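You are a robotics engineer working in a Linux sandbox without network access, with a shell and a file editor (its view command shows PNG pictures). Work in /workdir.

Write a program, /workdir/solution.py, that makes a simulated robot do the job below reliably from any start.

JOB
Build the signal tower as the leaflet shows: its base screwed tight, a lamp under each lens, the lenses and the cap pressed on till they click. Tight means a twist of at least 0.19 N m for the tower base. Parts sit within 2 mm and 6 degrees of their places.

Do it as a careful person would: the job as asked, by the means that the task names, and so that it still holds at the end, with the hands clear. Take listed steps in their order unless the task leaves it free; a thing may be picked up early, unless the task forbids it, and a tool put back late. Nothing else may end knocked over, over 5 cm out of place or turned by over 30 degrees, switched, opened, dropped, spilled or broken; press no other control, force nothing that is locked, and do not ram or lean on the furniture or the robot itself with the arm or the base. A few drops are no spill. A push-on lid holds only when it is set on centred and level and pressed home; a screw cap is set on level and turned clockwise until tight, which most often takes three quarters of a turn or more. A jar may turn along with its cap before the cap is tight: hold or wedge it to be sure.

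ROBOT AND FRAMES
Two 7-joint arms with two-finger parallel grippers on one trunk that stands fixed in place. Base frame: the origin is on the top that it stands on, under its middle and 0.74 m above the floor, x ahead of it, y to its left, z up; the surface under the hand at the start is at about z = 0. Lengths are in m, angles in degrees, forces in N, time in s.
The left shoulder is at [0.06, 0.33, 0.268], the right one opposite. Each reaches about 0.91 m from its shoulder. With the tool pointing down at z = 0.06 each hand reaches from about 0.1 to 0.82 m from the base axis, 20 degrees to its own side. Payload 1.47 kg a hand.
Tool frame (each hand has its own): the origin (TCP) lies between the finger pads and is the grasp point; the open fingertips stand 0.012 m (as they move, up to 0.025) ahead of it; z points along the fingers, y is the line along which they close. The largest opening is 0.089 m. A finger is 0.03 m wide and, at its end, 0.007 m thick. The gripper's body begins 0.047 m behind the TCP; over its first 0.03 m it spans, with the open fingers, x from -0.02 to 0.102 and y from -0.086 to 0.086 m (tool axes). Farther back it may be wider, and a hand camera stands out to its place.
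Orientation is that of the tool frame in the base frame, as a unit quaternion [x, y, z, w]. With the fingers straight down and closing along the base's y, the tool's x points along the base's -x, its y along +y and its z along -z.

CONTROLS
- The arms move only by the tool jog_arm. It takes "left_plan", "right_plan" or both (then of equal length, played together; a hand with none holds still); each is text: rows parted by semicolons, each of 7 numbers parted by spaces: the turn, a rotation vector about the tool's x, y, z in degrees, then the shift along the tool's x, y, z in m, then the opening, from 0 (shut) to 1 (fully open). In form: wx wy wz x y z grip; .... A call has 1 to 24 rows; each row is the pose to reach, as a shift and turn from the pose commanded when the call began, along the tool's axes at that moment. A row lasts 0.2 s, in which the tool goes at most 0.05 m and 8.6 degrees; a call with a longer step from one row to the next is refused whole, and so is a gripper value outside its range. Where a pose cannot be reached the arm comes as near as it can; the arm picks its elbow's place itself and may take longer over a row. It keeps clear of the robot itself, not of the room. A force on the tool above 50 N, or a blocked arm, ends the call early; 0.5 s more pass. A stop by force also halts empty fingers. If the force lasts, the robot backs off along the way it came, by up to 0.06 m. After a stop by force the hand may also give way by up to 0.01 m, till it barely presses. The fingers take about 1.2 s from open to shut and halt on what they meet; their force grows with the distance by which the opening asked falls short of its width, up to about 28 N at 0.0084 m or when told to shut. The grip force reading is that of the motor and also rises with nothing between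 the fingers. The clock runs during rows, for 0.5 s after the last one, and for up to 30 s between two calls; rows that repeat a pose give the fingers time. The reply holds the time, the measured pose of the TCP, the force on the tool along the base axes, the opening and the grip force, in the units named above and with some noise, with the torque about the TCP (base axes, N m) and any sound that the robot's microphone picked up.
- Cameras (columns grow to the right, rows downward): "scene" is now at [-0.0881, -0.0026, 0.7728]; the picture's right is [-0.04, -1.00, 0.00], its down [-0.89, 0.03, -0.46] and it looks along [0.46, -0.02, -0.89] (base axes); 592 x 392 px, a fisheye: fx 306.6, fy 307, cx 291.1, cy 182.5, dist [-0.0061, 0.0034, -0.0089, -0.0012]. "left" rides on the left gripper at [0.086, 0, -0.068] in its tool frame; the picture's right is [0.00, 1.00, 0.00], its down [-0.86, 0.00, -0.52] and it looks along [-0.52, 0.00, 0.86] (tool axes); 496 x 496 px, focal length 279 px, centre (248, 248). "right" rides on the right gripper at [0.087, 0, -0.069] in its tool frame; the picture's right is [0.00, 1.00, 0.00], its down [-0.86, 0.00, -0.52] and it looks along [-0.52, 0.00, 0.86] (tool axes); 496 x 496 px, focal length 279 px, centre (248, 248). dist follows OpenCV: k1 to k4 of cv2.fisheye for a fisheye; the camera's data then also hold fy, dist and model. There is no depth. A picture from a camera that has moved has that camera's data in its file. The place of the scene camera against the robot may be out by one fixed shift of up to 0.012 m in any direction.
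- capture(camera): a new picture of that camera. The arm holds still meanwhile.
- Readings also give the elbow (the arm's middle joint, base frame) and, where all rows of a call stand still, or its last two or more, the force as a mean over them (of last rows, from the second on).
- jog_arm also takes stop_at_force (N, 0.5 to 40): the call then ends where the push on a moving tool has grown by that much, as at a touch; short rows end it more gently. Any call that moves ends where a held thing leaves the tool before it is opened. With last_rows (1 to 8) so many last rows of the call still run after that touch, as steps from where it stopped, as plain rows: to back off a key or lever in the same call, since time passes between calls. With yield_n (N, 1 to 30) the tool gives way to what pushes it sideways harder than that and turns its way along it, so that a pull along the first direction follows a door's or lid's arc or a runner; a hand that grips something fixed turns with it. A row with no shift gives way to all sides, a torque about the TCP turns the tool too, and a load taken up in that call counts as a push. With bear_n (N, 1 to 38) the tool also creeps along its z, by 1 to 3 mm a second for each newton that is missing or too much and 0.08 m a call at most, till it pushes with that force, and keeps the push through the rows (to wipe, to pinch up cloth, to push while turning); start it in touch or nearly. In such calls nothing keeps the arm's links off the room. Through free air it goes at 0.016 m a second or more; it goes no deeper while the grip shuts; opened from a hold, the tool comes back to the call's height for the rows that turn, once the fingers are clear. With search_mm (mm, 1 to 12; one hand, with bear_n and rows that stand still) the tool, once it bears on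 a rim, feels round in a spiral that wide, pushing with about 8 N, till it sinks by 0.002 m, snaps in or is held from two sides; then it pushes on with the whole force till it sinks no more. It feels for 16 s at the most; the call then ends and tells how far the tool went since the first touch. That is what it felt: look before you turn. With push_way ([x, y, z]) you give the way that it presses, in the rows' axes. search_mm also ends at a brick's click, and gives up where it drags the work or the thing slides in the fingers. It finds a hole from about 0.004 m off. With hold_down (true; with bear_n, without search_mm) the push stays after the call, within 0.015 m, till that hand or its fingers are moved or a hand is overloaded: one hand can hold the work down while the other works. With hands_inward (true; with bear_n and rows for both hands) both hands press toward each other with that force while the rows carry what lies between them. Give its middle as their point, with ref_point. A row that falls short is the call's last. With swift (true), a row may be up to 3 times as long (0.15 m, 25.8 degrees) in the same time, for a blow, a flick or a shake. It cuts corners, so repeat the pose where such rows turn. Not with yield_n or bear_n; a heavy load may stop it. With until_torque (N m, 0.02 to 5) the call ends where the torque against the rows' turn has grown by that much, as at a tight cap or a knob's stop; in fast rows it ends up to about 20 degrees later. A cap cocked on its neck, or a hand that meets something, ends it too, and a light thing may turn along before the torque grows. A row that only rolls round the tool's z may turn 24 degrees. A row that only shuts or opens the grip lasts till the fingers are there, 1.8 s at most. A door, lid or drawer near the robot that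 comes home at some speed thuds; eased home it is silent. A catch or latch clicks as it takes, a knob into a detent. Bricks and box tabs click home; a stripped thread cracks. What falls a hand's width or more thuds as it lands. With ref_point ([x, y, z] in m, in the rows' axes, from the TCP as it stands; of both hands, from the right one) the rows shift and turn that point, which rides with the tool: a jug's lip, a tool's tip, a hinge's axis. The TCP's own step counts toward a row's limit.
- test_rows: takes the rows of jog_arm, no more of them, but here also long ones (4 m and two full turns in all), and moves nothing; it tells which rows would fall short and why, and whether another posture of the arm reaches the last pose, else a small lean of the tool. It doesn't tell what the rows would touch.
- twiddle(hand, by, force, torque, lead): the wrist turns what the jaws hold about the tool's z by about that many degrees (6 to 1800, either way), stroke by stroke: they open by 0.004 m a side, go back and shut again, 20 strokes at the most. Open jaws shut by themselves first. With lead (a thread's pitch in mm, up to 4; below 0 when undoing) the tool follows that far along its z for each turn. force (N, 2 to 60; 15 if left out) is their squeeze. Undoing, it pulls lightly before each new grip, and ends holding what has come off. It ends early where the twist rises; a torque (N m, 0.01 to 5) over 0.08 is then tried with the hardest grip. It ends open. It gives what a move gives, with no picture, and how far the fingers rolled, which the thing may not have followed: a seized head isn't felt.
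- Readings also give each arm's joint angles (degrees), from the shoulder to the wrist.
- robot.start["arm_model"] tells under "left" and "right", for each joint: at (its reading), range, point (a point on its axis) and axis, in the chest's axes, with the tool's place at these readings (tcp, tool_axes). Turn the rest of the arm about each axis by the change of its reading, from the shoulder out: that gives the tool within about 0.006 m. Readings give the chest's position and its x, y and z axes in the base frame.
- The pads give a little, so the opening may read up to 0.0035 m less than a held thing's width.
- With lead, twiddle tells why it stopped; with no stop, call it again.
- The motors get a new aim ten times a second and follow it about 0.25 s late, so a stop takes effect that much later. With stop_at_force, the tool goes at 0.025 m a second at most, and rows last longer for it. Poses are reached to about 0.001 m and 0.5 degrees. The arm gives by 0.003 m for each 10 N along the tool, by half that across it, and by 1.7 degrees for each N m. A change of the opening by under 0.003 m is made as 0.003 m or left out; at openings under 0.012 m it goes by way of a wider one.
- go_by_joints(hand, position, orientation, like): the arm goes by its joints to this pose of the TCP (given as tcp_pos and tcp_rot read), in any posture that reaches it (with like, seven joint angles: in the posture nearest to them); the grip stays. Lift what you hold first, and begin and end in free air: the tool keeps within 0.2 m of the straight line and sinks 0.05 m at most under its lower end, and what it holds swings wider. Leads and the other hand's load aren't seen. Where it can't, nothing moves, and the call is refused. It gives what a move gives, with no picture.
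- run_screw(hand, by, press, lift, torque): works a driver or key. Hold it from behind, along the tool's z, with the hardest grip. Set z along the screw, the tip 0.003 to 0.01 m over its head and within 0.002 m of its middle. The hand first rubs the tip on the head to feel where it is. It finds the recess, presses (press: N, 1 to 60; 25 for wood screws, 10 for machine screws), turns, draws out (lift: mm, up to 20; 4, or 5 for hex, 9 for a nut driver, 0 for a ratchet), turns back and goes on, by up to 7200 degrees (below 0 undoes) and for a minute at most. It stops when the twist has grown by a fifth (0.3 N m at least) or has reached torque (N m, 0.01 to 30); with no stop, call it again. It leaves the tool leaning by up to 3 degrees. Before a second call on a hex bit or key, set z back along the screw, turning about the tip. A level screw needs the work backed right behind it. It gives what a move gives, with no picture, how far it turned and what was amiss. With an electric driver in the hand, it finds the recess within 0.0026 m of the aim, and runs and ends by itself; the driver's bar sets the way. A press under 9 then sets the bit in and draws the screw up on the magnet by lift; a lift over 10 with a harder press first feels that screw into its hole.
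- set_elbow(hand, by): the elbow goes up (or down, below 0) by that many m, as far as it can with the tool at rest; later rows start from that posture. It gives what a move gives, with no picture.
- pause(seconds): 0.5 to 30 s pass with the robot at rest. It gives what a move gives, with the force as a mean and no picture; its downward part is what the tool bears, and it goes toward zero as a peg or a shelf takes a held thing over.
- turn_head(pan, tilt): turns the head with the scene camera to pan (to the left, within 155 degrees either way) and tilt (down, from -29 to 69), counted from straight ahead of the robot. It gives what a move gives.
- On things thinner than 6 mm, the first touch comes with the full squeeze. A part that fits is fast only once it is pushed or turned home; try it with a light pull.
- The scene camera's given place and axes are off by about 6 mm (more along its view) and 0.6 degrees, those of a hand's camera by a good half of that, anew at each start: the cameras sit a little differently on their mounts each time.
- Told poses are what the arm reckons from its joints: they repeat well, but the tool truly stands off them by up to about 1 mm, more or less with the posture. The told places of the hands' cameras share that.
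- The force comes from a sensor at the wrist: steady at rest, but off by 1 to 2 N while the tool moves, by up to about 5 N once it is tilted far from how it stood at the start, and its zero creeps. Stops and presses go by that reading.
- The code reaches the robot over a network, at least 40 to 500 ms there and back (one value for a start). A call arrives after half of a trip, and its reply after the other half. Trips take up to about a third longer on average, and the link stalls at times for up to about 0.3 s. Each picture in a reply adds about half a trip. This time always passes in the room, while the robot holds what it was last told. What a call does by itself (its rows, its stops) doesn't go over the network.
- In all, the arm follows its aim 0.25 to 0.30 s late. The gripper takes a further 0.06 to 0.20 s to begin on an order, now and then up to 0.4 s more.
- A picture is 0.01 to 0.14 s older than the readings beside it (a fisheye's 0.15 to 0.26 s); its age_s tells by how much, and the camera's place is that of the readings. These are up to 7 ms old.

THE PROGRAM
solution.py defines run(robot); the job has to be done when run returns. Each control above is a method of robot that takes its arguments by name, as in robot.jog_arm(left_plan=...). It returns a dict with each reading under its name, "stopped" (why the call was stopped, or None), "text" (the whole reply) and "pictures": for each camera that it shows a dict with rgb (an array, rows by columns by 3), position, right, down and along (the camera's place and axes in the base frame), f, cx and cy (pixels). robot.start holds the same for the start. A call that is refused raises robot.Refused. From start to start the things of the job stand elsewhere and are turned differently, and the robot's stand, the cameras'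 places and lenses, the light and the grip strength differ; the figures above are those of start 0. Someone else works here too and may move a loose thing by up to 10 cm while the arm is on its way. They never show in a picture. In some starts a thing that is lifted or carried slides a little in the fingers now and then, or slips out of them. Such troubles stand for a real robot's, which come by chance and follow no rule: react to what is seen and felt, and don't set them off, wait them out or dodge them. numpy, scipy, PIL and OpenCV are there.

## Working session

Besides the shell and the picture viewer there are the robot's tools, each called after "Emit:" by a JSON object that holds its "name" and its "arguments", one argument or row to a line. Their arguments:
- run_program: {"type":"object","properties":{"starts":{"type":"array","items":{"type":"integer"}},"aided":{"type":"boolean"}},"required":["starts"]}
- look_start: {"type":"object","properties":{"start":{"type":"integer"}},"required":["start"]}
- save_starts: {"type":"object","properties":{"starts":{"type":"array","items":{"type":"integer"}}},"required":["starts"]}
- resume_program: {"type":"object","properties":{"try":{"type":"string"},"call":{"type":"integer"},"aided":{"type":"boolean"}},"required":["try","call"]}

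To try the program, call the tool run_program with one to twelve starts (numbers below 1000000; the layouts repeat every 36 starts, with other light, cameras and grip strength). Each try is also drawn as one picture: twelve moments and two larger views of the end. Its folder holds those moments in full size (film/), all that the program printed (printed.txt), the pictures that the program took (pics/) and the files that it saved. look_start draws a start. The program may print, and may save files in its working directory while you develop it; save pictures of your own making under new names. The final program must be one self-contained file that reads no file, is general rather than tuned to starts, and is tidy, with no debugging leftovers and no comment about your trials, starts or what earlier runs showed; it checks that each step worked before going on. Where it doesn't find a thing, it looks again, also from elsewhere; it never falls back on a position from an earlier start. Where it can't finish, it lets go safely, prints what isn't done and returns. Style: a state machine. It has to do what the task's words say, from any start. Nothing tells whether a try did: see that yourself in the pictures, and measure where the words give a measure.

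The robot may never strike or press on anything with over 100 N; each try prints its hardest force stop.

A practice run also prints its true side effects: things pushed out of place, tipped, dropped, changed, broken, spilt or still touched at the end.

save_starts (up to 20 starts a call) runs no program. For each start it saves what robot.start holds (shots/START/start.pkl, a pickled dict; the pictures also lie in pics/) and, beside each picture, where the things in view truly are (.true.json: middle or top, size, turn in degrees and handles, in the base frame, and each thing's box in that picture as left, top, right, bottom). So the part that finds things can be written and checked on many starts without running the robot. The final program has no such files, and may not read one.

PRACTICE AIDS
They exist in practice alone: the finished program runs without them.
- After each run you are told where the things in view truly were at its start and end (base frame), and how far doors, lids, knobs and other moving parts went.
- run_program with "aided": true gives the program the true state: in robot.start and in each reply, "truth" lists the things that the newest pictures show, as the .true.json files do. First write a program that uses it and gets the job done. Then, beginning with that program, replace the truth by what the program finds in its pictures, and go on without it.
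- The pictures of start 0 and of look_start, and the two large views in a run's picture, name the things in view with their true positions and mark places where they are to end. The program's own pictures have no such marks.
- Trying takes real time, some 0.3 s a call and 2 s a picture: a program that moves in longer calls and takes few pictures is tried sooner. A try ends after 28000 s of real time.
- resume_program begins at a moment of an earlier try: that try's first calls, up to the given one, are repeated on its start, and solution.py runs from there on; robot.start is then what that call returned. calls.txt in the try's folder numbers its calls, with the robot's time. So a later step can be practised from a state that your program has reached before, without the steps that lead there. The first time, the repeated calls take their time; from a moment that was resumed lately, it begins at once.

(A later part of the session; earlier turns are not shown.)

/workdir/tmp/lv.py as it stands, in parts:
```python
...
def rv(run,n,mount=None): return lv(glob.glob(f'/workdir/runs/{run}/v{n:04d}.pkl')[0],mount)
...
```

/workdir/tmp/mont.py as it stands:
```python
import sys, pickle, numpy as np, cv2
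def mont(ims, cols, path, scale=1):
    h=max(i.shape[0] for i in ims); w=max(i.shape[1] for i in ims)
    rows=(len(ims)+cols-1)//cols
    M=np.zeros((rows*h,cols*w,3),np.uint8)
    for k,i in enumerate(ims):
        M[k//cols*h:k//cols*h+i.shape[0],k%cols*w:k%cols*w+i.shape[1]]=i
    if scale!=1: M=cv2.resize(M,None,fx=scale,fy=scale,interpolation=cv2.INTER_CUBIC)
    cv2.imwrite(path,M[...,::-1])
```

```bash
cd /workdir && ls runs/ && cut -c1-260 runs/015_start0/log.txt | sed -n 45,220p
```

```text
003_start0
004_start0
005_start0
006_start0
007_start0
008_start0
009_start0
010_start0
011_start0
012_start13
012_start2
012_start22
012_start29
012_start4
012_start8
013_start0
014_start0
015_start0
   cpu 3.4
== CHOOSE base #38
== APPROACH base #38
 #39 t97 jog l r14  p[160.9 178.  136.9] y10 l0 F[ 0.1 -0.3  0. ] Tz0.00 g65.9 [56, -63, 1, 176, 1, 67, 66] 
 #40 look left foot[337, -44, 17]y-162
 #41 t100 jog l r8  p[233.2 191.1  79.6] y10 l0 F[-0.1 -0.1  0.3] Tz0.00 g65.9 [44, -38, -8, 176, -8, 42, 54] 
 #42 look left foot[337, -44, 17]y-162
   part base [232.5 190.1  21.6] [0. 0. 1.] -> GRIP
== GRIP base #42
 #43 t102 jog l r3  p[233.3 190.1  79.7] y10 l0 F[-0.1  0.   0. ] Tz0.00 g65.9  
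 #44 t106 jog l r12 {'stop_at_force': 5} p[232.3 189.9  38.3] y10 l-0 F[-0.3 -0.3 -0.1] Tz0.00 g65.9 [44, -26, -8, 179, -8, 27, 54] 
 #45 t107 jog l r3  p[232.4 189.9  38.3] y10 l0 F[-0.3 -0.5 -0.1] Tz0.00 g65.9  
 #46 t109 jog l r3  p[232.  189.8  39.5] y10 l-0 F[ 0.  -0.2  0.1] Tz0.00 g65.9  
 #47 t110 jog l r3  p[232.8 190.7  38.3] y10 l-0 F[-0.2 -0.3  0.2] Tz0.00 g65.9  
 #48 t112 jog l r1  p[232.8 190.7  38.5] y10 l-0 F[-0.3 -0.1  0.1] Tz0.01 g49.3  
 #49 t114 jog l r3  p[232.7 190.4  58.7] y10 l0 F[ 0.1 -0.1 -0.9] Tz0.00 g49.3  
== CARRY base #49
 #50 t118 jog l r12  p[294.1 -19.7 125. ] y-30 l-0 F[-0.4 -0.3 -0.7] Tz-0.01 g49.3 [62, -1, -6, 136, 0, 44, 27] 
 #51 look left foot[337, -44, 17]y-162 HELD true-believed [ 0.5  0.3 -0.9] tilt 3
 #52 t121 jog l r11  p[310.1   1.5 305.3] y-60 l-8 F[-0.6 -0.1 -0.7] Tz0.00 g49.3 [64, -20, -11, 126, -3, 66, -5] 
 #53 look left foot[337, -44, 17]y-162 HELD true-believed [ 0.1 -0.  -1.5] tilt 10
 #54 t126 jog l r11  p[310.6  -1.  123.8] y-60 l-0 F[-0.2 -0.2 -0.6] Tz0.00 g49.3 [63, -2, -10, 137, 0, 44, -7] 
 #55 look left foot[337, -44, 17]y-162 HELD true-believed [ 0.7 -0.3 -1.1] tilt 2
   axis [336.1 -44.6   0. ]
== SEAT base #55
 #56 t128 jog l r4  p[335.9 -45.8 123.6] y-60 l0 F[-0.2 -0.4 -0.8] Tz0.01 g49.3  
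 #57 t130 jog l r4  p[336.7 -45.1  75.2] y-60 l0 F[ 0.  -0.1 -0.3] Tz0.00 g49.3  
 #58 t131 jog l r3  p[336.7 -45.2  75.1] y-60 l0 F[-0.1 -0.3 -0.2] Tz0.00 g49.3  
 #59 t133 jog l r3  p[335.6 -44.7  74.6] y-60 l-0 F[-0.2 -0.4 -0.5] Tz0.00 g49.3  
 #60 t134 jog l r3  p[336.7 -45.   75. ] y-60 l-0 F[-0.1 -0.4 -0.5] Tz0.00 g49.3  
 #61 t136 jog l r6 {'stop_at_force': 4} p[336.5 -44.7  68.9] y-60 l-0 F[-0.4  0.4 -0.2] Tz0.00 g49.3  ["stopped in row 4 (left hand): the force on the tool changed by as much as was asked; the commanded pose now lies on the row's line, as far along as the tool
 #62 t137 jog l r3  p[336.7 -45.   73.1] y-60 l0 F[ 0.  -0.4 -0.7] Tz-0.01 g49.3  
 #63 t139 jog l r3  p[335.5 -43.7  74.9] y-60 l0 F[-0.1 -0.2 -0.8] Tz-0.01 g49.3  
 #64 t140 jog l r3  p[334.8 -42.8  74.7] y-60 l-0 F[-0.1 -0.6 -0.7] Tz0.00 g49.3  
 #65 t142 jog l r3  p[335.4 -43.9  75.2] y-60 l0 F[-0.1 -0.3 -0.6] Tz0.00 g49.3  
 #66 t143 jog l r3  p[335.5 -42.9  74.8] y-60 l0 F[-0.2 -0.3 -0.5] Tz0.00 g49.3  
 #67 t145 jog l r5 {'stop_at_force': 4} p[336.5 -43.6  63.4] y-60 l-0 F[ 1.1 -1.1 -1.9] Tz0.03 g49.3  ["stopped in row 5 (left hand): the force on the tool changed by as much as was asked; the commanded pose now lies on the row's line, as far along as the tool
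 #68 t147 jog l r1  p[336.5 -43.3  64.1] y-60 l-0 F[-0.3 -0.1 -0.3] Tz-0.01 g65.9  
 #69 t148 jog l r4  p[335.9 -43.1  99. ] y-60 l-0 F[-0.1 -0.2 -0.3] Tz-0.01 g65.9  
== SCREW base #69
 #70 t150 jog l r3  p[335.8 -45.1 104.7] y-60 l-0 F[-0.1 -0.4 -0.2] Tz0.00 g65.9  
 #71 t153 jog l r13 {'stop_at_force': 5} p[336.8 -44.1  60.1] y-60 l0 F[-0.1 -0.4  0.2] Tz0.00 g65.9 [64, 15, -10, 129, 5, 36, -11] 
 #72 t155 jog l r3  p[335.3 -45.   60.4] y-60 l0 F[-0.2 -0.2  0.2] Tz-0.01 g65.9  
 #73 t156 jog l r3  p[336.7 -44.7  60.2] y-60 l0 F[-0.3  0.  -0.2] Tz0.00 g65.9  
 #74 t158 jog l r3  p[335.8 -44.4  60.2] y-61 l-0 F[-0.2 -0.3 -0.1] Tz0.00 g65.9  
 #75 t216 twi l r1 {'by': 720, 'force': 25, 'torque': 0.15, 'lead': 2.5} p[336.2 -42.8  56.3] y-61 l-0 F[-0.1 -0.3 -0.1] Tz-0.01 g73.3 [40, 15, 13, 130, -5, 36, -4] ['fingers rolled: 720.0', 'strokes: 6']
 #76 t217 jog l r3  p[336.4 -45.   55.9] y-61 l0 F[ 0.1 -0.3  0. ] Tz-0.01 g65.9  
 #77 t219 jog l r3  p[336.4 -44.8  56. ] y-61 l-0 F[-0.1 -0.3  0. ] Tz-0.02 g65.9  
 #78 t220 jog l r3  p[336.  -44.2  56.1] y-61 l0 F[ 0.1 -0.4  0. ] Tz-0.01 g65.9  
 #79 t250 twi l r1 {'by': 720, 'force': 25, 'torque': 0.15, 'lead': 2.5} p[336.3 -43.4  54.4] y-167 l-0 F[ 0.  -0.4  0.1] Tz0.00 g72.3 [16, 20, 37, 129, -20, 38, -100] ['fingers rolled: 318.0', 'strokes: 4', 'stopped: the twist at the wrist rose to the torque 
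 #80 t254 jog l r16  p[336.3 -44.6  51.8] y-61 l0 F[-0.1 -0.5  0.2] Tz-0.01 g66.4 [33, 17, 20, 129, -10, 35, 0] 
 #81 t256 jog l r3  p[336.1 -44.6  51.8] y-60 l-0 F[ 0.1 -0.5  0. ] Tz-0.01 g66.4  
 #82 t257 jog l r3  p[336.4 -44.7  52.9] y-61 l0 F[ 0.  -0.3 -0.1] Tz-0.01 g66.4  
 #83 t259 jog l r3  p[335.3 -44.5  51.9] y-60 l-0 F[-0.1 -0.4 -0.1] Tz-0.01 g66.4  
 #84 t261 jog l r1  p[336.9 -44.   52.3] y-60 l0 F[0.8 2.4 2.8] Tz-0.06 g49.9  
 #85 t263 jog l r20 {'bear_n': 12, 'until_torque': 0.3} p[336.9 -44.1  52.2] y-67 l0 F[0.1 0.4 0.8] Tz-0.30 g49.9 [32, 17, 21, 129, -11, 36, -6] ['stopped in row 3 (left hand): the torque grew by the amount asked; the commanded pose is now the measured one']
 #86 t264 jog l r1  p[336.9 -44.1  52.2] y-66 l0 F[-0.1 -0.4  0.2] Tz-0.01 g65.9  
 #87 t266 jog l r4  p[336.9 -43.9  97. ] y-66 l0 F[-0.2 -0.1  0.2] Tz-0.02 g65.9  
== INSPECT base #87
 #88 t267 jog l r3  p[336.2 -44.7 115.6] y-67 l0 F[ 0.1 -0.4 -0.2] Tz-0.02 g75.2  
 #89 look left foot[337, -43, 17]y-165 base[337, -43, 40]
   off [0.2 0.3 0. ]
== CHOOSE lamp #89
== APPROACH lamp #89
 #90 t272 jog l r11  p[207.9 119.   97.9] y-20 l0 F[ 0.  -0.7  0. ] Tz-0.01 g33.9 [35, -33, 24, 168, 18, 44, 22] 
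 #91 look left foot[337, -43, 17]y-165 base[337, -43, 40]
 #92 t276 jog l r7  p[279.6  92.1  72.3] y-20 l0 F[ 0.  -0.5  0.3] Tz-0.01 g33.9 [24, -12, 24, 158, 8, 33, 21] 
 #93 look left foot[337, -43, 17]y-165 base[337, -43, 40]
   part lamp [279.2  92.9  20. ] [0. 0. 1.] -> GRIP
== GRIP lamp #93
 #94 t278 jog l r3  p[279.5  93.6  72.5] y-20 l0 F[ 0.1 -0.7  0. ] Tz-0.01 g33.9  
 #95 t280 jog l r8 {'stop_at_force': 5} p[279.1  92.9  45.7] y-20 l-0 F[-0.3 -0.4  0.1] Tz-0.01 g33.9 [24, -6, 25, 159, 6, 26, 22] 
 #96 t282 jog l r1  p[279.2  92.9  45.8] y-20 l-0 F[-0.1 -0.5  0.3] Tz0.00 g17.9  
 #97 t284 jog l r3  p[279.2  93.   65.3] y-20 l0 F[-0.2 -0.5 -0.4] Tz-0.02 g17.9  
== CARRY lamp #97
 #98 t286 jog l r8  p[271.6  -7.7 122.5] y-30 l-0 F[ 0.1 -0.3 -0.3] Tz-0.01 g17.9 [28, -5, 30, 141, 3, 44, 26] 
 #99 look left foot[337, -43, 17]y-165 HELD true-believed [ 0.  -0.8 -0.3] tilt 1 base[337, -43, 40]
   axis [336.2 -44.2   0. ]
== SEAT lamp #99
 #100 t289 jog l r5  p[336.9 -44.3 122.1] y-30 l0 F[-0.2 -0.6  0.1] Tz-0.01 g17.9  
 #101 t290 jog l r3  p[335.3 -44.4 106. ] y-30 l0 F[-0.2 -0.4  0. ] Tz-0.01 g17.9  
 #102 t292 jog l r3  p[336.4 -44.6 105.8] y-30 l0 F[-0.1 -0.5  0.2] Tz-0.01 g17.9  
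 #103 t294 jog l r3  p[336.6 -43.6 105.8] y-30 l-0 F[-0.3 -0.7  0.1] Tz0.00 g17.9  
 #104 t295 jog l r3  p[336.3 -44.7 105.7] y-30 l0 F[-0.2 -0.4  0.2] Tz-0.01 g17.9  
 #105 t297 jog l r6 {'stop_at_force': 4} p[336.7 -44.2  99.6] y-30 l0 F[ 0.1  0.1 -0.3] Tz-0.01 g17.9  ["stopped in row 4 (left hand): the force on the tool changed by as much as was asked; the commanded pose now lies on the row's line, as far along as the too
 #106 t298 jog l r3  p[336.7 -44.4 104.3] y-30 l0 F[ 0.  -0.5 -0.1] Tz-0.02 g17.9  
 #107 t300 jog l r3  p[334.4 -44.1 105.2] y-30 l0 F[-0.2 -0.6 -0.1] Tz0.00 g17.9  
 #108 t301 jog l r3  p[335.5 -43.3 105.9] y-30 l-0 F[-0.1 -0.6  0. ] Tz0.00 g17.9  
 #109 t303 jog l r3  p[334.5 -43.1 105.9] y-30 l0 F[-0.3 -0.5 -0.1] Tz-0.01 g17.9  
 #110 t304 jog l r3  p[335.6 -44.3 105.9] y-30 l0 F[-0.3 -0.3 -0.1] Tz-0.01 g17.9  
 #111 t306 jog l r7 {'stop_at_force': 4} p[336.1 -43.8 100.1] y-30 l-0 F[ 1.7 -0.9  0.9] Tz0.00 g17.9 [27, 11, 27, 128, -7, 42, 29] ["stopped in row 4 (left hand): the force on the tool changed by as much as was asked; the commanded pose now lies on the row's 
 #112 t307 jog l r3  p[335.2 -43.6 103.4] y-30 l0 F[ 0.1 -0.2 -0.2] Tz-0.01 g17.9  
 #113 t309 jog l r3  p[337.1 -44.7 105.8] y-30 l-0 F[-0.3 -0.4 -0.3] Tz0.00 g17.9  
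 #114 t310 jog l r3  p[337.9 -45.6 106.7] y-30 l0 F[-0.2 -0.4 -0.2] Tz-0.01 g17.9  
 #115 t312 jog l r3  p[337.  -44.7 105.5] y-30 l0 F[-0.2 -0.4 -0.2] Tz-0.01 g17.9  
 #116 t314 jog l r3  p[337.9 -44.9 105.2] y-30 l-0 F[-0.2  0.   0. ] Tz-0.01 g17.9  
 #117 t315 jog l r6 {'stop_at_force': 4} p[337.9 -44.9 101.1] y-30 l-0 F[-0.5 -0.1  0.7] Tz0.01 g17.9  ["stopped in row 3 (left hand): the force on the tool changed by as much as was asked; the commanded pose now lies on the row's line, as far along as the too
 #118 t316 jog l r3  p[337.7 -45.9 105.1] y-30 l-0 F[-0.1 -0.4  0. ] Tz0.00 g17.9  
 #119 t318 jog l r3  p[335.5 -44.5 106. ] y-30 l0 F[-0.5 -0.2 -0.1] Tz-0.01 g17.9  
 #120 t320 jog l r3  p[334.3 -44.4 105.9] y-30 l-0 F[-0.1 -0.7  0.2] Tz-0.01 g17.9  
 #121 t321 jog l r3  p[335.5 -45.4 105.6] y-30 l-0 F[-0.1 -0.2  0. ] Tz-0.01 g17.9  
 #122 t323 jog l r3  p[335.5 -45.2 105.3] y-30 l0 F[ 0.1 -0.4  0.1] Tz0.00 g17.9  
 #123 t324 jog l r6 {'stop_at_force': 4} p[335.7 -45.1 101.3] y-30 l0 F[0.1 0.4 0.9] Tz0.00 g17.9  ["stopped in row 3 (left hand): the force on the tool changed by as much as was asked; the commanded pose now lies on the row's line, as far along as the tool go
 #124 t326 jog l r3  p[334.8 -45.1 105.2] y-30 l0 F[ 0.  -0.4 -0.2] Tz-0.01 g17.9  
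 #125 t327 jog l r3  p[336.8 -43.3 106.2] y-30 l-0 F[-0.1 -0.2 -0.1] Tz-0.01 g17.9  
 #126 t328 jog l r3  p[335.7 -42.1 106. ] y-30 l-0 F[ 0.1 -0.5 -0.1] Tz-0.01 g17.9  
 #127 t330 jog l r3  p[336.8 -43.2 104.9] y-30 l0 F[-0.3 -0.6 -0.3] Tz0.00 g17.9  
 #128 t332 jog l r3  p[335.7 -43.1 106.2] y-30 l-0 F[ 0.1 -0.3  0. ] Tz-0.01 g17.9  
 #129 t334 jog l r7 {'stop_at_force': 4} p[336.4 -43.4  91.8] y-30 l-0 F[-0.1 -0.3  0.7] Tz-0.01 g17.9 [27, 12, 27, 128, -8, 41, 30] ["stopped in row 6 (left hand): the force on the tool changed by as much as was asked; the commanded pose now lies on the row's
 #130 t335 jog l r1  p[336.6 -42.7  91.8] y-30 l-0 F[ 0.1 -0.6  0. ] Tz-0.02 g33.6  
 #131 t337 jog l r3  p[336.6 -42.2 118.6] y-30 l-0 F[-0.2 -0.3  0.1] Tz-0.01 g33.6  
== INSPECT lamp #131
 #132 t338 jog l r3  p[336.7 -45.5 137.5] y-30 l-0 F[-0.4 -0.4 -0.1] Tz-0.02 g74.4  
 #133 look left foot[337, -43, 17]y-165 lamp[336, -43, 66] base[337, -43, 40]
   off [0.  0.2 0. ]
== CHOOSE green #133
== APPROACH green #133
 #134 t345 jog l r20  p[298.1 400.  340.4] y0 l-0 F[-0.1 -0.4  0. ] Tz-0.02 g74.4 [2, -47, -12, 135, -8, 90, -5] 
 #135 t346 jog l r1  p[300.1 400.  340.6] y-0 l-0 F[-0.3 -0.5  0.3] Tz-0.01 g74.4  
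 #136 t350 jog r r14  p[ 350.3 -252.7  106.4] y-30 l-0 F[-0.4 -0.1  0.3] Tz0.01 g65.9 [10, -22, 6, 160, 3, 41, 43] 
 #137 look right foot[337, -43, 17]y-165 lamp[336, -43, 66] base[337, -43, 40]
 #138 t353 jog r r7  p[ 415.  -285.3   75. ] y-30 l-0 F[-0.4 -0.1  0.4] Tz0.01 g65.9 [6, -5, 2, 151, 0, 34, 37] 
 #139 look right foot[337, -43, 17]y-165 lamp[336, -43, 66] base[337, -43, 40]
   part green [ 414.7 -285.5   21.8] [0. 0. 1.] -> GRIP
== GRIP green #139
 #140 t356 jog r r3  p[ 415.  -285.3   75.1] y-30 l-0 F[-0.3  0.   0.2] Tz0.01 g65.9  
 #141 t359 jog r r11 {'stop_at_force': 5} p[ 413.6 -285.    36.6] y-30 l0 F[-0.3  0.   0.4] Tz0.01 g65.9 [6, 2, 2, 152, 0, 26, 37] 
 #142 t360 jog r r3  p[ 415.  -286.    37.4] y-30 l-0 F[-0.3  0.   0.1] Tz0.01 g65.9  
 #143 t362 jog r r3  p[ 415.1 -285.    36.3] y-30 l-0 F[-0.3  0.   0. ] Tz0.03 g65.9  
 #144 t363 jog r r3  p[ 414.  -285.9   37.3] y-30 l-0 F[-0.4  0.1  0.1] Tz0.01 g65.9  
 #145 t366 jog r r1  p[ 414.1 -286.    37.4] y-30 l-0 F[-0.3  0.   0.3] Tz0.01 g49.9  
 #146 t367 jog r r3  p[ 414.4 -285.9   57.1] y-30 l-0 F[-0.5  0.2 -0.2] Tz0.02 g49.9  
== CARRY green #146
 #147 t371 jog r r13  p[271.8 -82.  145.3] y30 l0 F[-0.3 -0.1  0. ] Tz0.01 g49.9 [33, -22, 17, 152, 9, 49, 12] 
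 #148 look right foot[337, -43, 17]y-165 lamp[336, -43, 66] base[337, -43, 40] HELD true-believed [-0.   0.1 -0.3] tilt 0
   axis [336.9 -42.9   0. ]
== SEAT green #148
 #149 t374 jog r r5  p[336.7 -42.7 145.5] y30 l-0 F[-0.3 -0.1 -0.1] Tz0.02 g49.9  
 #150 t375 jog r r4  p[336.8 -43.2 101.5] y30 l0 F[-0.4  0.  -0.1] Tz0.01 g49.9  
 #151 t377 jog r r5 {'stop_at_force': 4} p[336.9 -43.   92.9] y30 l-0 F[-0.4  0.   1.3] Tz0.01 g49.9  ["stopped in row 4 (right hand): the force on the tool changed by as much as was asked; the commanded pose now lies on the row's line, as far along as the too
 #152 t378 jog r r1  p[336.9 -43.   92.8] y30 l-0 F[-0.2 -0.1  0.3] Tz0.02 g65.9  
 #153 t380 jog r r4  p[336.3 -43.5 130.9] y30 l-0 F[-0.2  0.2  0.2] Tz0.01 g65.9  
== PRESS green #153
 #154 t382 jog r r3  p[337.1 -42.4 145.2] y30 l0 F[-0.1 -0.1  0.5] Tz0.01 g20.0  
 #155 t383 jog r r1  p[337.1 -42.5 145.2] y30 l0 F[-0.3  0.   0.4] Tz0.02 g20.0  
 #156 t384 jog r r3  p[337.2 -42.8 131.5] y30 l-0 F[-0.5  0.1  0.2] Tz0.01 g20.0  
 #157 t386 jog r r3  p[337.3 -42.8 131.6] y30 l-0 F[-0.5  0.   0.5] Tz0.01 g20.0  
 #158 t387 jog r r3  p[336.5 -42.5 131.5] y30 l0 F[-0.3 -0.2  0.3] Tz0.02 g20.0  
 #159 t389 jog r r5 {'stop_at_force': 4} p[337.  -43.3 124.9] y30 l0 F[-0.2  0.   1. ] Tz0.02 g20.0  ["stopped in row 4 (right hand): the force on the tool changed by as much as was asked; the commanded pose now lies on the row's line, as far along as the tool
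 #160 t390 jog r r3  p[337.  -43.5 124.8] y30 l-0 F[-0.7 -0.3  2.8] Tz0.03 g20.0  
 #161 t392 jog r r3  p[337.2 -43.3 124.7] y30 l-0 F[-2.3 -1.7  7.3] Tz0.03 g20.0  
 #162 t394 jog r r3  p[337.  -43.2 124.7] y30 l-0 F[-1.6 -2.4  8.9] Tz0.02 g20.0  
 #163 t395 jog r r3  p[336.9 -43.4 124.6] y30 l-0 F[-1.8 -1.7 10.4] Tz0.03 g20.0  
 #164 t396 jog r r3  p[337.1 -43.2 124.6] y30 l-0 F[-3.  -2.5 14.5] Tz0.02 g20.0  
 #165 t398 jog r r3  p[337.1 -42.8 124.5] y30 l0 F[-3.9 -2.1 16.4] Tz0.02 g20.3  
 #166 t400 jog r r3  p[336.9 -42.9 124.4] y30 l-0 F[-3.4 -2.8 19.7] Tz0.02 g20.3  
 #167 t401 jog r r3  p[336.7 -43.6 123.4] y30 l-0 F[-3.5 -3.2 19.9] Tz0.03 g20.8  ['heard: snap']
 #168 t402 jog r r3  p[334.9 -44.4 138.4] y30 l0 F[-0.4 -0.1  0.4] Tz0.01 g20.0  
!! TROUBLE the right arm fell short
== RECOVER green #168
== FINISH green #168
 #169 t407 jog r r18  p[ 299.5 -400.6  339.1] y-0 l0 F[-0.3 -0.3  0.3] Tz0.02 g20.0 [6, -47, -14, 135, -10, 91, -4] 
```

```bash
cd /workdir && cat > solution.py <<'EOF'
import numpy as np
from scipy.spatial.transform import Rotation
np.set_printoptions(suppress=True, precision=1, linewidth=200)
def run(robot):
    r = robot.start
    g = 0.0
    R = Rotation.from_quat(r["left_tcp_rot"]).as_matrix()
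    p0 = np.array(r["left_tcp_pos"])
    cmd = np.zeros(3)
    f = open("log.txt", "w")
    def step(d, rows=3, **k):
        nonlocal cmd
        d = np.array(d) / 1000
        plan = ";".join("0 0 0 %.5f %.5f %.5f %g" % (*d, g) for _ in range(rows))
        r = robot.jog_arm(left_plan=plan, **k)
        cmd = cmd + d
        m = (np.array(r["left_tcp_pos"]) - p0) @ R
        print("cmd", cmd * 1000, "err", (m - cmd) * 1000, np.array(r["left_joint angles"]), file=f)
    print("zero", file=f)
    for _ in range(3): step([0, 0, 0])
    print("y .25", file=f)
    for _ in range(8): step([0, .25, 0])
    for _ in range(8): step([0, -.25, 0])
    print("x .25", file=f)
    for _ in range(8): step([.25, 0, 0])
    print("x -1", file=f)
    for _ in range(4): step([-1, 0, 0])
    print("updown", file=f)
    for _ in range(5):
        step([0, 0, -8]); step([0, 0, 8])
    print("updown slow", file=f)
    for _ in range(4):
        step([0, 0, -8], rows=8); step([0, 0, 8], rows=8, stop_at_force=5)
    print("pause", file=f)
    for _ in range(3):
        r = robot.pause(seconds=3)
        print(((np.array(r["left_tcp_pos"]) - p0) @ R - cmd) * 1000, file=f)
    t = robot.test_rows(left_plan="0 0 0 0 0 0.01 0; 0 0 0 0 0 -0.9 0")
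    print({k: v for k, v in t.items()}, file=f)
    print(robot.start["text"], file=f)
EOF
```

```text
(no output)
```

Emit:
{"name": "resume_program", "arguments": {
  "try": "runs/015_start0",
  "call": 100
}}

```text
start 0: the program ran to its end; ended at 383 s after 53 calls; force stops 0; side effects: st lamp1 is still touched; picture: runs/016_start0/film.png
truly, at the start (base frame, m): weighted tower foot middle [0.337, -0.044, 0.017], turned -162.0 degrees; plug-in lamp middle [0.237, 0.108, 0.02], turned -90.0 degrees; plug-in lamp middle [0.279, 0.094, 0.02], turned -110.0 degrees; plug-in lamp middle [0.421, 0.224, 0.02], turned 151.0 degrees; plug-in lamp middle [0.293, 0.216, 0.02], turned 57.0 degrees; tower base middle [0.233, 0.191, 0.024], turned -155.0 degrees; green lens middle [0.414, -0.286, 0.022], turned 57.0 degrees; blue lens middle [0.25, -0.229, 0.026], turned 90.0 degrees; orange lens middle [0.321, -0.251, 0.026], turned 10.0 degrees; red lens middle [0.25, -0.311, 0.026], turned 90.0 degrees; tower cap middle [0.344, 0.105, 0.016], turned -103.0 degrees; signal tower leaflet middle [0.564, -0.045, 0.133], turned -90.0 degrees; box of wood screws middle [0.733, 0.076, 0.17], turned -91.0 degrees; lamp tray middle [0.321, 0.15, 0.007], turned -90.0 degrees; lens tray middle [0.291, -0.27, 0.006], turned -90.0 degrees; box of terminals middle [0.748, -0.219, 0.215], turned -90.0 degrees
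truly, at the end (base frame, m): weighted tower foot middle [0.337, -0.043, 0.017], turned -165.0 degrees; plug-in lamp middle [0.237, 0.108, 0.02], turned -90.0 degrees; plug-in lamp middle [0.421, 0.224, 0.02], turned 151.0 degrees; plug-in lamp middle [0.293, 0.216, 0.02], turned 57.0 degrees; tower base middle [0.337, -0.043, 0.04], turned 140.0 degrees; green lens middle [0.414, -0.286, 0.022], turned 57.0 degrees; blue lens middle [0.25, -0.229, 0.026], turned 90.0 degrees; orange lens middle [0.321, -0.251, 0.026], turned 10.0 degrees; red lens middle [0.25, -0.311, 0.026], turned 90.0 degrees; tower cap middle [0.344, 0.105, 0.016], turned -103.0 degrees; signal tower leaflet middle [0.564, -0.045, 0.133], turned -90.0 degrees; lamp tray middle [0.321, 0.15, 0.007], turned -90.0 degrees; lens tray middle [0.291, -0.27, 0.006], turned -90.0 degrees; box of crimp lugs middle [0.738, -0.065, 0.2], turned -91.0 degrees; box of wood screws middle [0.733, 0.076, 0.17], turned -91.0 degrees
```

```bash
cd /workdir && cat $(ls -d runs/* | tail -1)/log.txt
```

```text
zero
cmd [0. 0. 0.] err [-0.1 -0.   0. ] [ 26.    8.4  28.  126.6  -5.3  46.2  27.3]
cmd [0. 0. 0.] err [-0.1 -0.   0. ] [ 26.    8.4  28.  126.6  -5.3  46.2  27.3]
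cmd [0. 0. 0.] err [-0.1 -0.   0. ] [ 26.    8.4  28.  126.6  -5.3  46.2  27.3]
y .25
cmd [0.  0.2 0. ] err [-0.1 -0.3  0. ] [ 26.    8.4  28.  126.6  -5.3  46.2  27.3]
cmd [0.  0.5 0. ] err [-0.1 -0.5  0. ] [ 26.    8.4  28.  126.6  -5.3  46.2  27.3]
cmd [0.  0.8 0. ] err [-0.8  0.6  0.1] [ 26.1   8.4  28.  126.6  -5.3  46.2  27.5]
cmd [0. 1. 0.] err [-0.8  0.4  0.1] [ 26.1   8.4  28.  126.6  -5.3  46.2  27.5]
cmd [0.  1.2 0. ] err [-0.8  0.1  0.1] [ 26.1   8.4  28.  126.6  -5.3  46.2  27.5]
cmd [0.  1.5 0. ] err [-0.8 -0.1  0.1] [ 26.1   8.4  28.  126.6  -5.3  46.2  27.5]
cmd [0.  1.8 0. ] err [-0.8 -0.4  0.1] [ 26.1   8.4  28.  126.6  -5.3  46.2  27.5]
cmd [0. 2. 0.] err [-0.8 -0.6  0.1] [ 26.1   8.4  28.  126.6  -5.3  46.2  27.5]
cmd [0.  1.8 0. ] err [-0.8 -0.4  0.1] [ 26.1   8.4  28.  126.6  -5.3  46.2  27.5]
cmd [0.  1.5 0. ] err [-0.8 -0.1  0.1] [ 26.1   8.4  28.  126.6  -5.3  46.2  27.5]
cmd [0.  1.2 0. ] err [-0.8  0.1  0.1] [ 26.1   8.4  28.  126.6  -5.3  46.2  27.5]
cmd [0. 1. 0.] err [-0.8  0.4  0.1] [ 26.1   8.4  28.  126.6  -5.3  46.2  27.5]
cmd [0.  0.8 0. ] err [-0.8  0.6  0.1] [ 26.1   8.4  28.  126.6  -5.3  46.2  27.5]
cmd [0.  0.5 0. ] err [-0.8  0.9  0.1] [ 26.1   8.4  28.  126.6  -5.3  46.2  27.5]
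cmd [0.  0.2 0. ] err [-0.8  1.1  0.1] [ 26.1   8.4  28.  126.6  -5.3  46.2  27.5]
cmd [0. 0. 0.] err [-0.4  0.1  0.1] [ 26.    8.4  28.  126.7  -5.3  46.1  27.3]
x .25
cmd [0.2 0.  0. ] err [-0.7  0.2  0.1] [ 26.    8.4  28.  126.7  -5.3  46.1  27.3]
cmd [0.5 0.  0. ] err [-1.   0.2  0.1] [ 26.    8.4  28.  126.7  -5.3  46.1  27.3]
cmd [0.8 0.  0. ] err [-1.2  0.2  0.1] [ 26.    8.4  28.  126.7  -5.3  46.1  27.3]
cmd [1. 0. 0.] err [-1.5  0.2  0.1] [ 26.    8.4  28.  126.7  -5.3  46.1  27.3]
cmd [1.2 0.  0. ] err [-0.3  0.4  0.5] [ 26.1   8.7  27.9 126.3  -5.5  46.2  27.4]
cmd [1.5 0.  0. ] err [-0.6  0.4  0.5] [ 26.1   8.7  27.9 126.3  -5.5  46.2  27.4]
cmd [1.8 0.  0. ] err [-0.8  0.4  0.5] [ 26.1   8.7  27.9 126.3  -5.5  46.2  27.4]
cmd [2. 0. 0.] err [-1.1  0.4  0.5] [ 26.1   8.7  27.9 126.3  -5.5  46.2  27.4]
x -1
cmd [1. 0. 0.] err [-1.3  0.3  0.3] [ 26.    8.4  28.  126.7  -5.3  46.1  27.3]
cmd [0. 0. 0.] err [-0.3  0.3  0.3] [ 26.    8.4  28.  126.7  -5.3  46.1  27.3]
cmd [-1.  0.  0.] err [-1.3  0.6 -0.5] [ 26.1   8.1  28.1 126.9  -5.1  46.2  27.3]
cmd [-2.  0.  0.] err [-0.9  0.1 -0.3] [ 26.    7.9  28.1 127.1  -5.   46.1  27.2]
updown
cmd [-2.  0. -8.] err [-1.2 -0.  -0.5] [ 25.9   7.   28.2 126.7  -4.4  47.3  26.7]
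cmd [-2.  0.  0.] err [-1.   0.6 -0.1] [ 26.1   8.   28.1 127.2  -5.1  46.   27.3]
cmd [-2.  0. -8.] err [-1.4  0.5 -0.2] [ 25.9   6.9  28.2 126.8  -4.3  47.3  26.7]
cmd [-2.  0.  0.] err [-1.5  0.5  0.1] [ 26.1   7.9  28.1 127.2  -5.   46.1  27.3]
cmd [-2.  0. -8.] err [-1.1  0.2 -0.1] [ 25.9   7.   28.2 126.7  -4.4  47.3  26.7]
cmd [-2.  0.  0.] err [-0.8  0.2 -0.6] [ 26.1   7.9  28.1 127.   -5.   46.2  27.2]
cmd [-2.  0. -8.] err [-1.   0.4  0. ] [ 25.9   7.1  28.2 126.6  -4.4  47.3  26.8]
cmd [-2.  0.  0.] err [-1.2  0.1 -0.3] [ 26.1   7.9  28.  127.1  -5.   46.1  27.2]
cmd [-2.  0. -8.] err [-1.3  0.1 -0.3] [ 25.9   6.9  28.2 126.7  -4.3  47.3  26.7]
cmd [-2.  0.  0.] err [-1.1  0.3  0.4] [ 26.1   8.   28.  127.2  -5.1  46.   27.2]
updown slow
cmd [-2.  0. -8.] err [-1.4  0.1 -0.1] [ 25.9   6.9  28.2 126.8  -4.3  47.3  26.7]
cmd [-2.  0.  0.] err [-1.2  0.3 -0.5] [ 26.1   7.9  28.  127.2  -5.   46.1  27.2]
cmd [-2.  0. -8.] err [-1.2  0.3  0.1] [ 26.    7.   28.2 126.7  -4.4  47.3  26.8]
cmd [-2.  0.  0.] err [-1.3  0.3  0.1] [ 26.1   7.9  28.  127.2  -5.   46.   27.2]
cmd [-2.  0. -8.] err [-1.1  0.4  0. ] [ 26.    7.   28.1 126.7  -4.4  47.3  26.8]
cmd [-2.  0.  0.] err [-1.   0.7 -0.1] [ 26.1   8.   28.  127.1  -5.1  46.1  27.3]
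cmd [-2.  0. -8.] err [-1.3  0.4  0.2] [ 26.    7.   28.1 126.8  -4.4  47.2  26.8]
cmd [-2.  0.  0.] err [-0.9  0.8 -0.2] [ 26.1   7.9  28.  127.1  -5.   46.1  27.3]
pause
[-0.9  0.8 -0.2]
[-0.9  0.8 -0.2]
[-0.9  0.8 -0.2]
{'stopped': None, 'text': 'left hand would fall short: row 2 (row 2: the arm is stretched; short by 0.48 m and 0.0 degrees; no clear posture reaches the last pose from here)', 'left hand would fall short': 'row 2 (row 2: the arm is stretched; short by 0.48 m and 0.0 degrees; no clear posture reaches the last pose from here)', 'pictures': {}}
time_s: 289.0
left_tcp_pos: [0.3369, -0.0444, 0.1222]
left_tcp_rot: [0.965, -0.261, -0.001, 0.0]
left_ft_force: [-0.2, -0.6, 0.1]
left_mean force: [0.07, -0.66, -0.07]
left_wrist_torque: [0.08, -0.02, -0.01]
left_finger_gap: 0.0179
left_gripper_force: 27.7
left_joint angles: [26.0, 8.4, 28.0, 126.6, -5.3, 46.2, 27.3]
left_elbow: [0.1289, 0.269, 0.5509]
right_tcp_pos: [0.3003, -0.4003, 0.3404]
right_tcp_rot: [1.0, 0.001, -0.002, 0.0]
right_ft_force: [-0.3, 0.3, 0.2]
right_mean force: [-0.25, 0.09, 0.3]
right_wrist_torque: [-0.06, -0.04, 0.02]
right_finger_gap: 0.0888
right_gripper_force: 0.0
right_joint angles: [9.2, -47.0, -15.5, 134.8, -11.3, 91.3, -1.8]
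right_elbow: [-0.1151, -0.3731, 0.5051]
left joints allow a turn about the tool's z of: [240.0, -150.0]
chest position: [0.0001, -0.0001, 0.268]
chest axes: [[1.0, 0.0, 0.0], [0.0, 1.0, 0.0], [0.0, 0.0, 1.0]]
head pan, tilt: [-2.0, 62.5]
```

```bash
cd /workdir/tmp && cat lv.py && python3 - <<'EOF'
from lv import *
import cv2, numpy as np
ims=[]
for n in (55,99,148):
    v=rv('015_start0',n)
    im=np.clip(v.picture['rgb'],0,255).astype(np.uint8)[150:400,123:373]
    ims.append(cv2.resize(im,None,fx=2.4,fy=2.4,interpolation=cv2.INTER_CUBIC))
cv2.imwrite('a.png',np.hstack(ims)[...,::-1])
EOF
```

```text
import sys,pickle,glob; sys.path.insert(0,'/workdir/tmp')
from sol import *
from mont import mont
np.set_printoptions(suppress=True,precision=2,linewidth=220)
def lv(fn,mount=None):
    d=pickle.load(open(fn,'rb')); p=dict(d['pic']); p['rgb']=cv2.imdecode(p['rgb'],1)
    v=View(p,d['mount'] if mount is None else mount,d['gap'],d['load'] is not None); v.d=d; v.fn=fn; return v
def rv(run,n,mount=None): return lv(glob.glob(f'/workdir/runs/{run}/v{n:04d}.pkl')[0],mount)
def show(vs,cols=4,scale=1):
    ims=[]
    for v in vs:
        im=v if isinstance(v,np.ndarray) else cv2.putText(np.array(v.picture['rgb']),v.fn.split('runs/')[1][:-4]+' '+v.d['state'],(5,15),0,0.5,(0,255,255),1)
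        ims.append(im)
    mont(ims,min(cols,len(ims)),'/workdir/tmp/a.png',scale)
if __name__=='__main__':
    show([rv(sys.argv[1],int(n)) for n in sys.argv[2:]])
```

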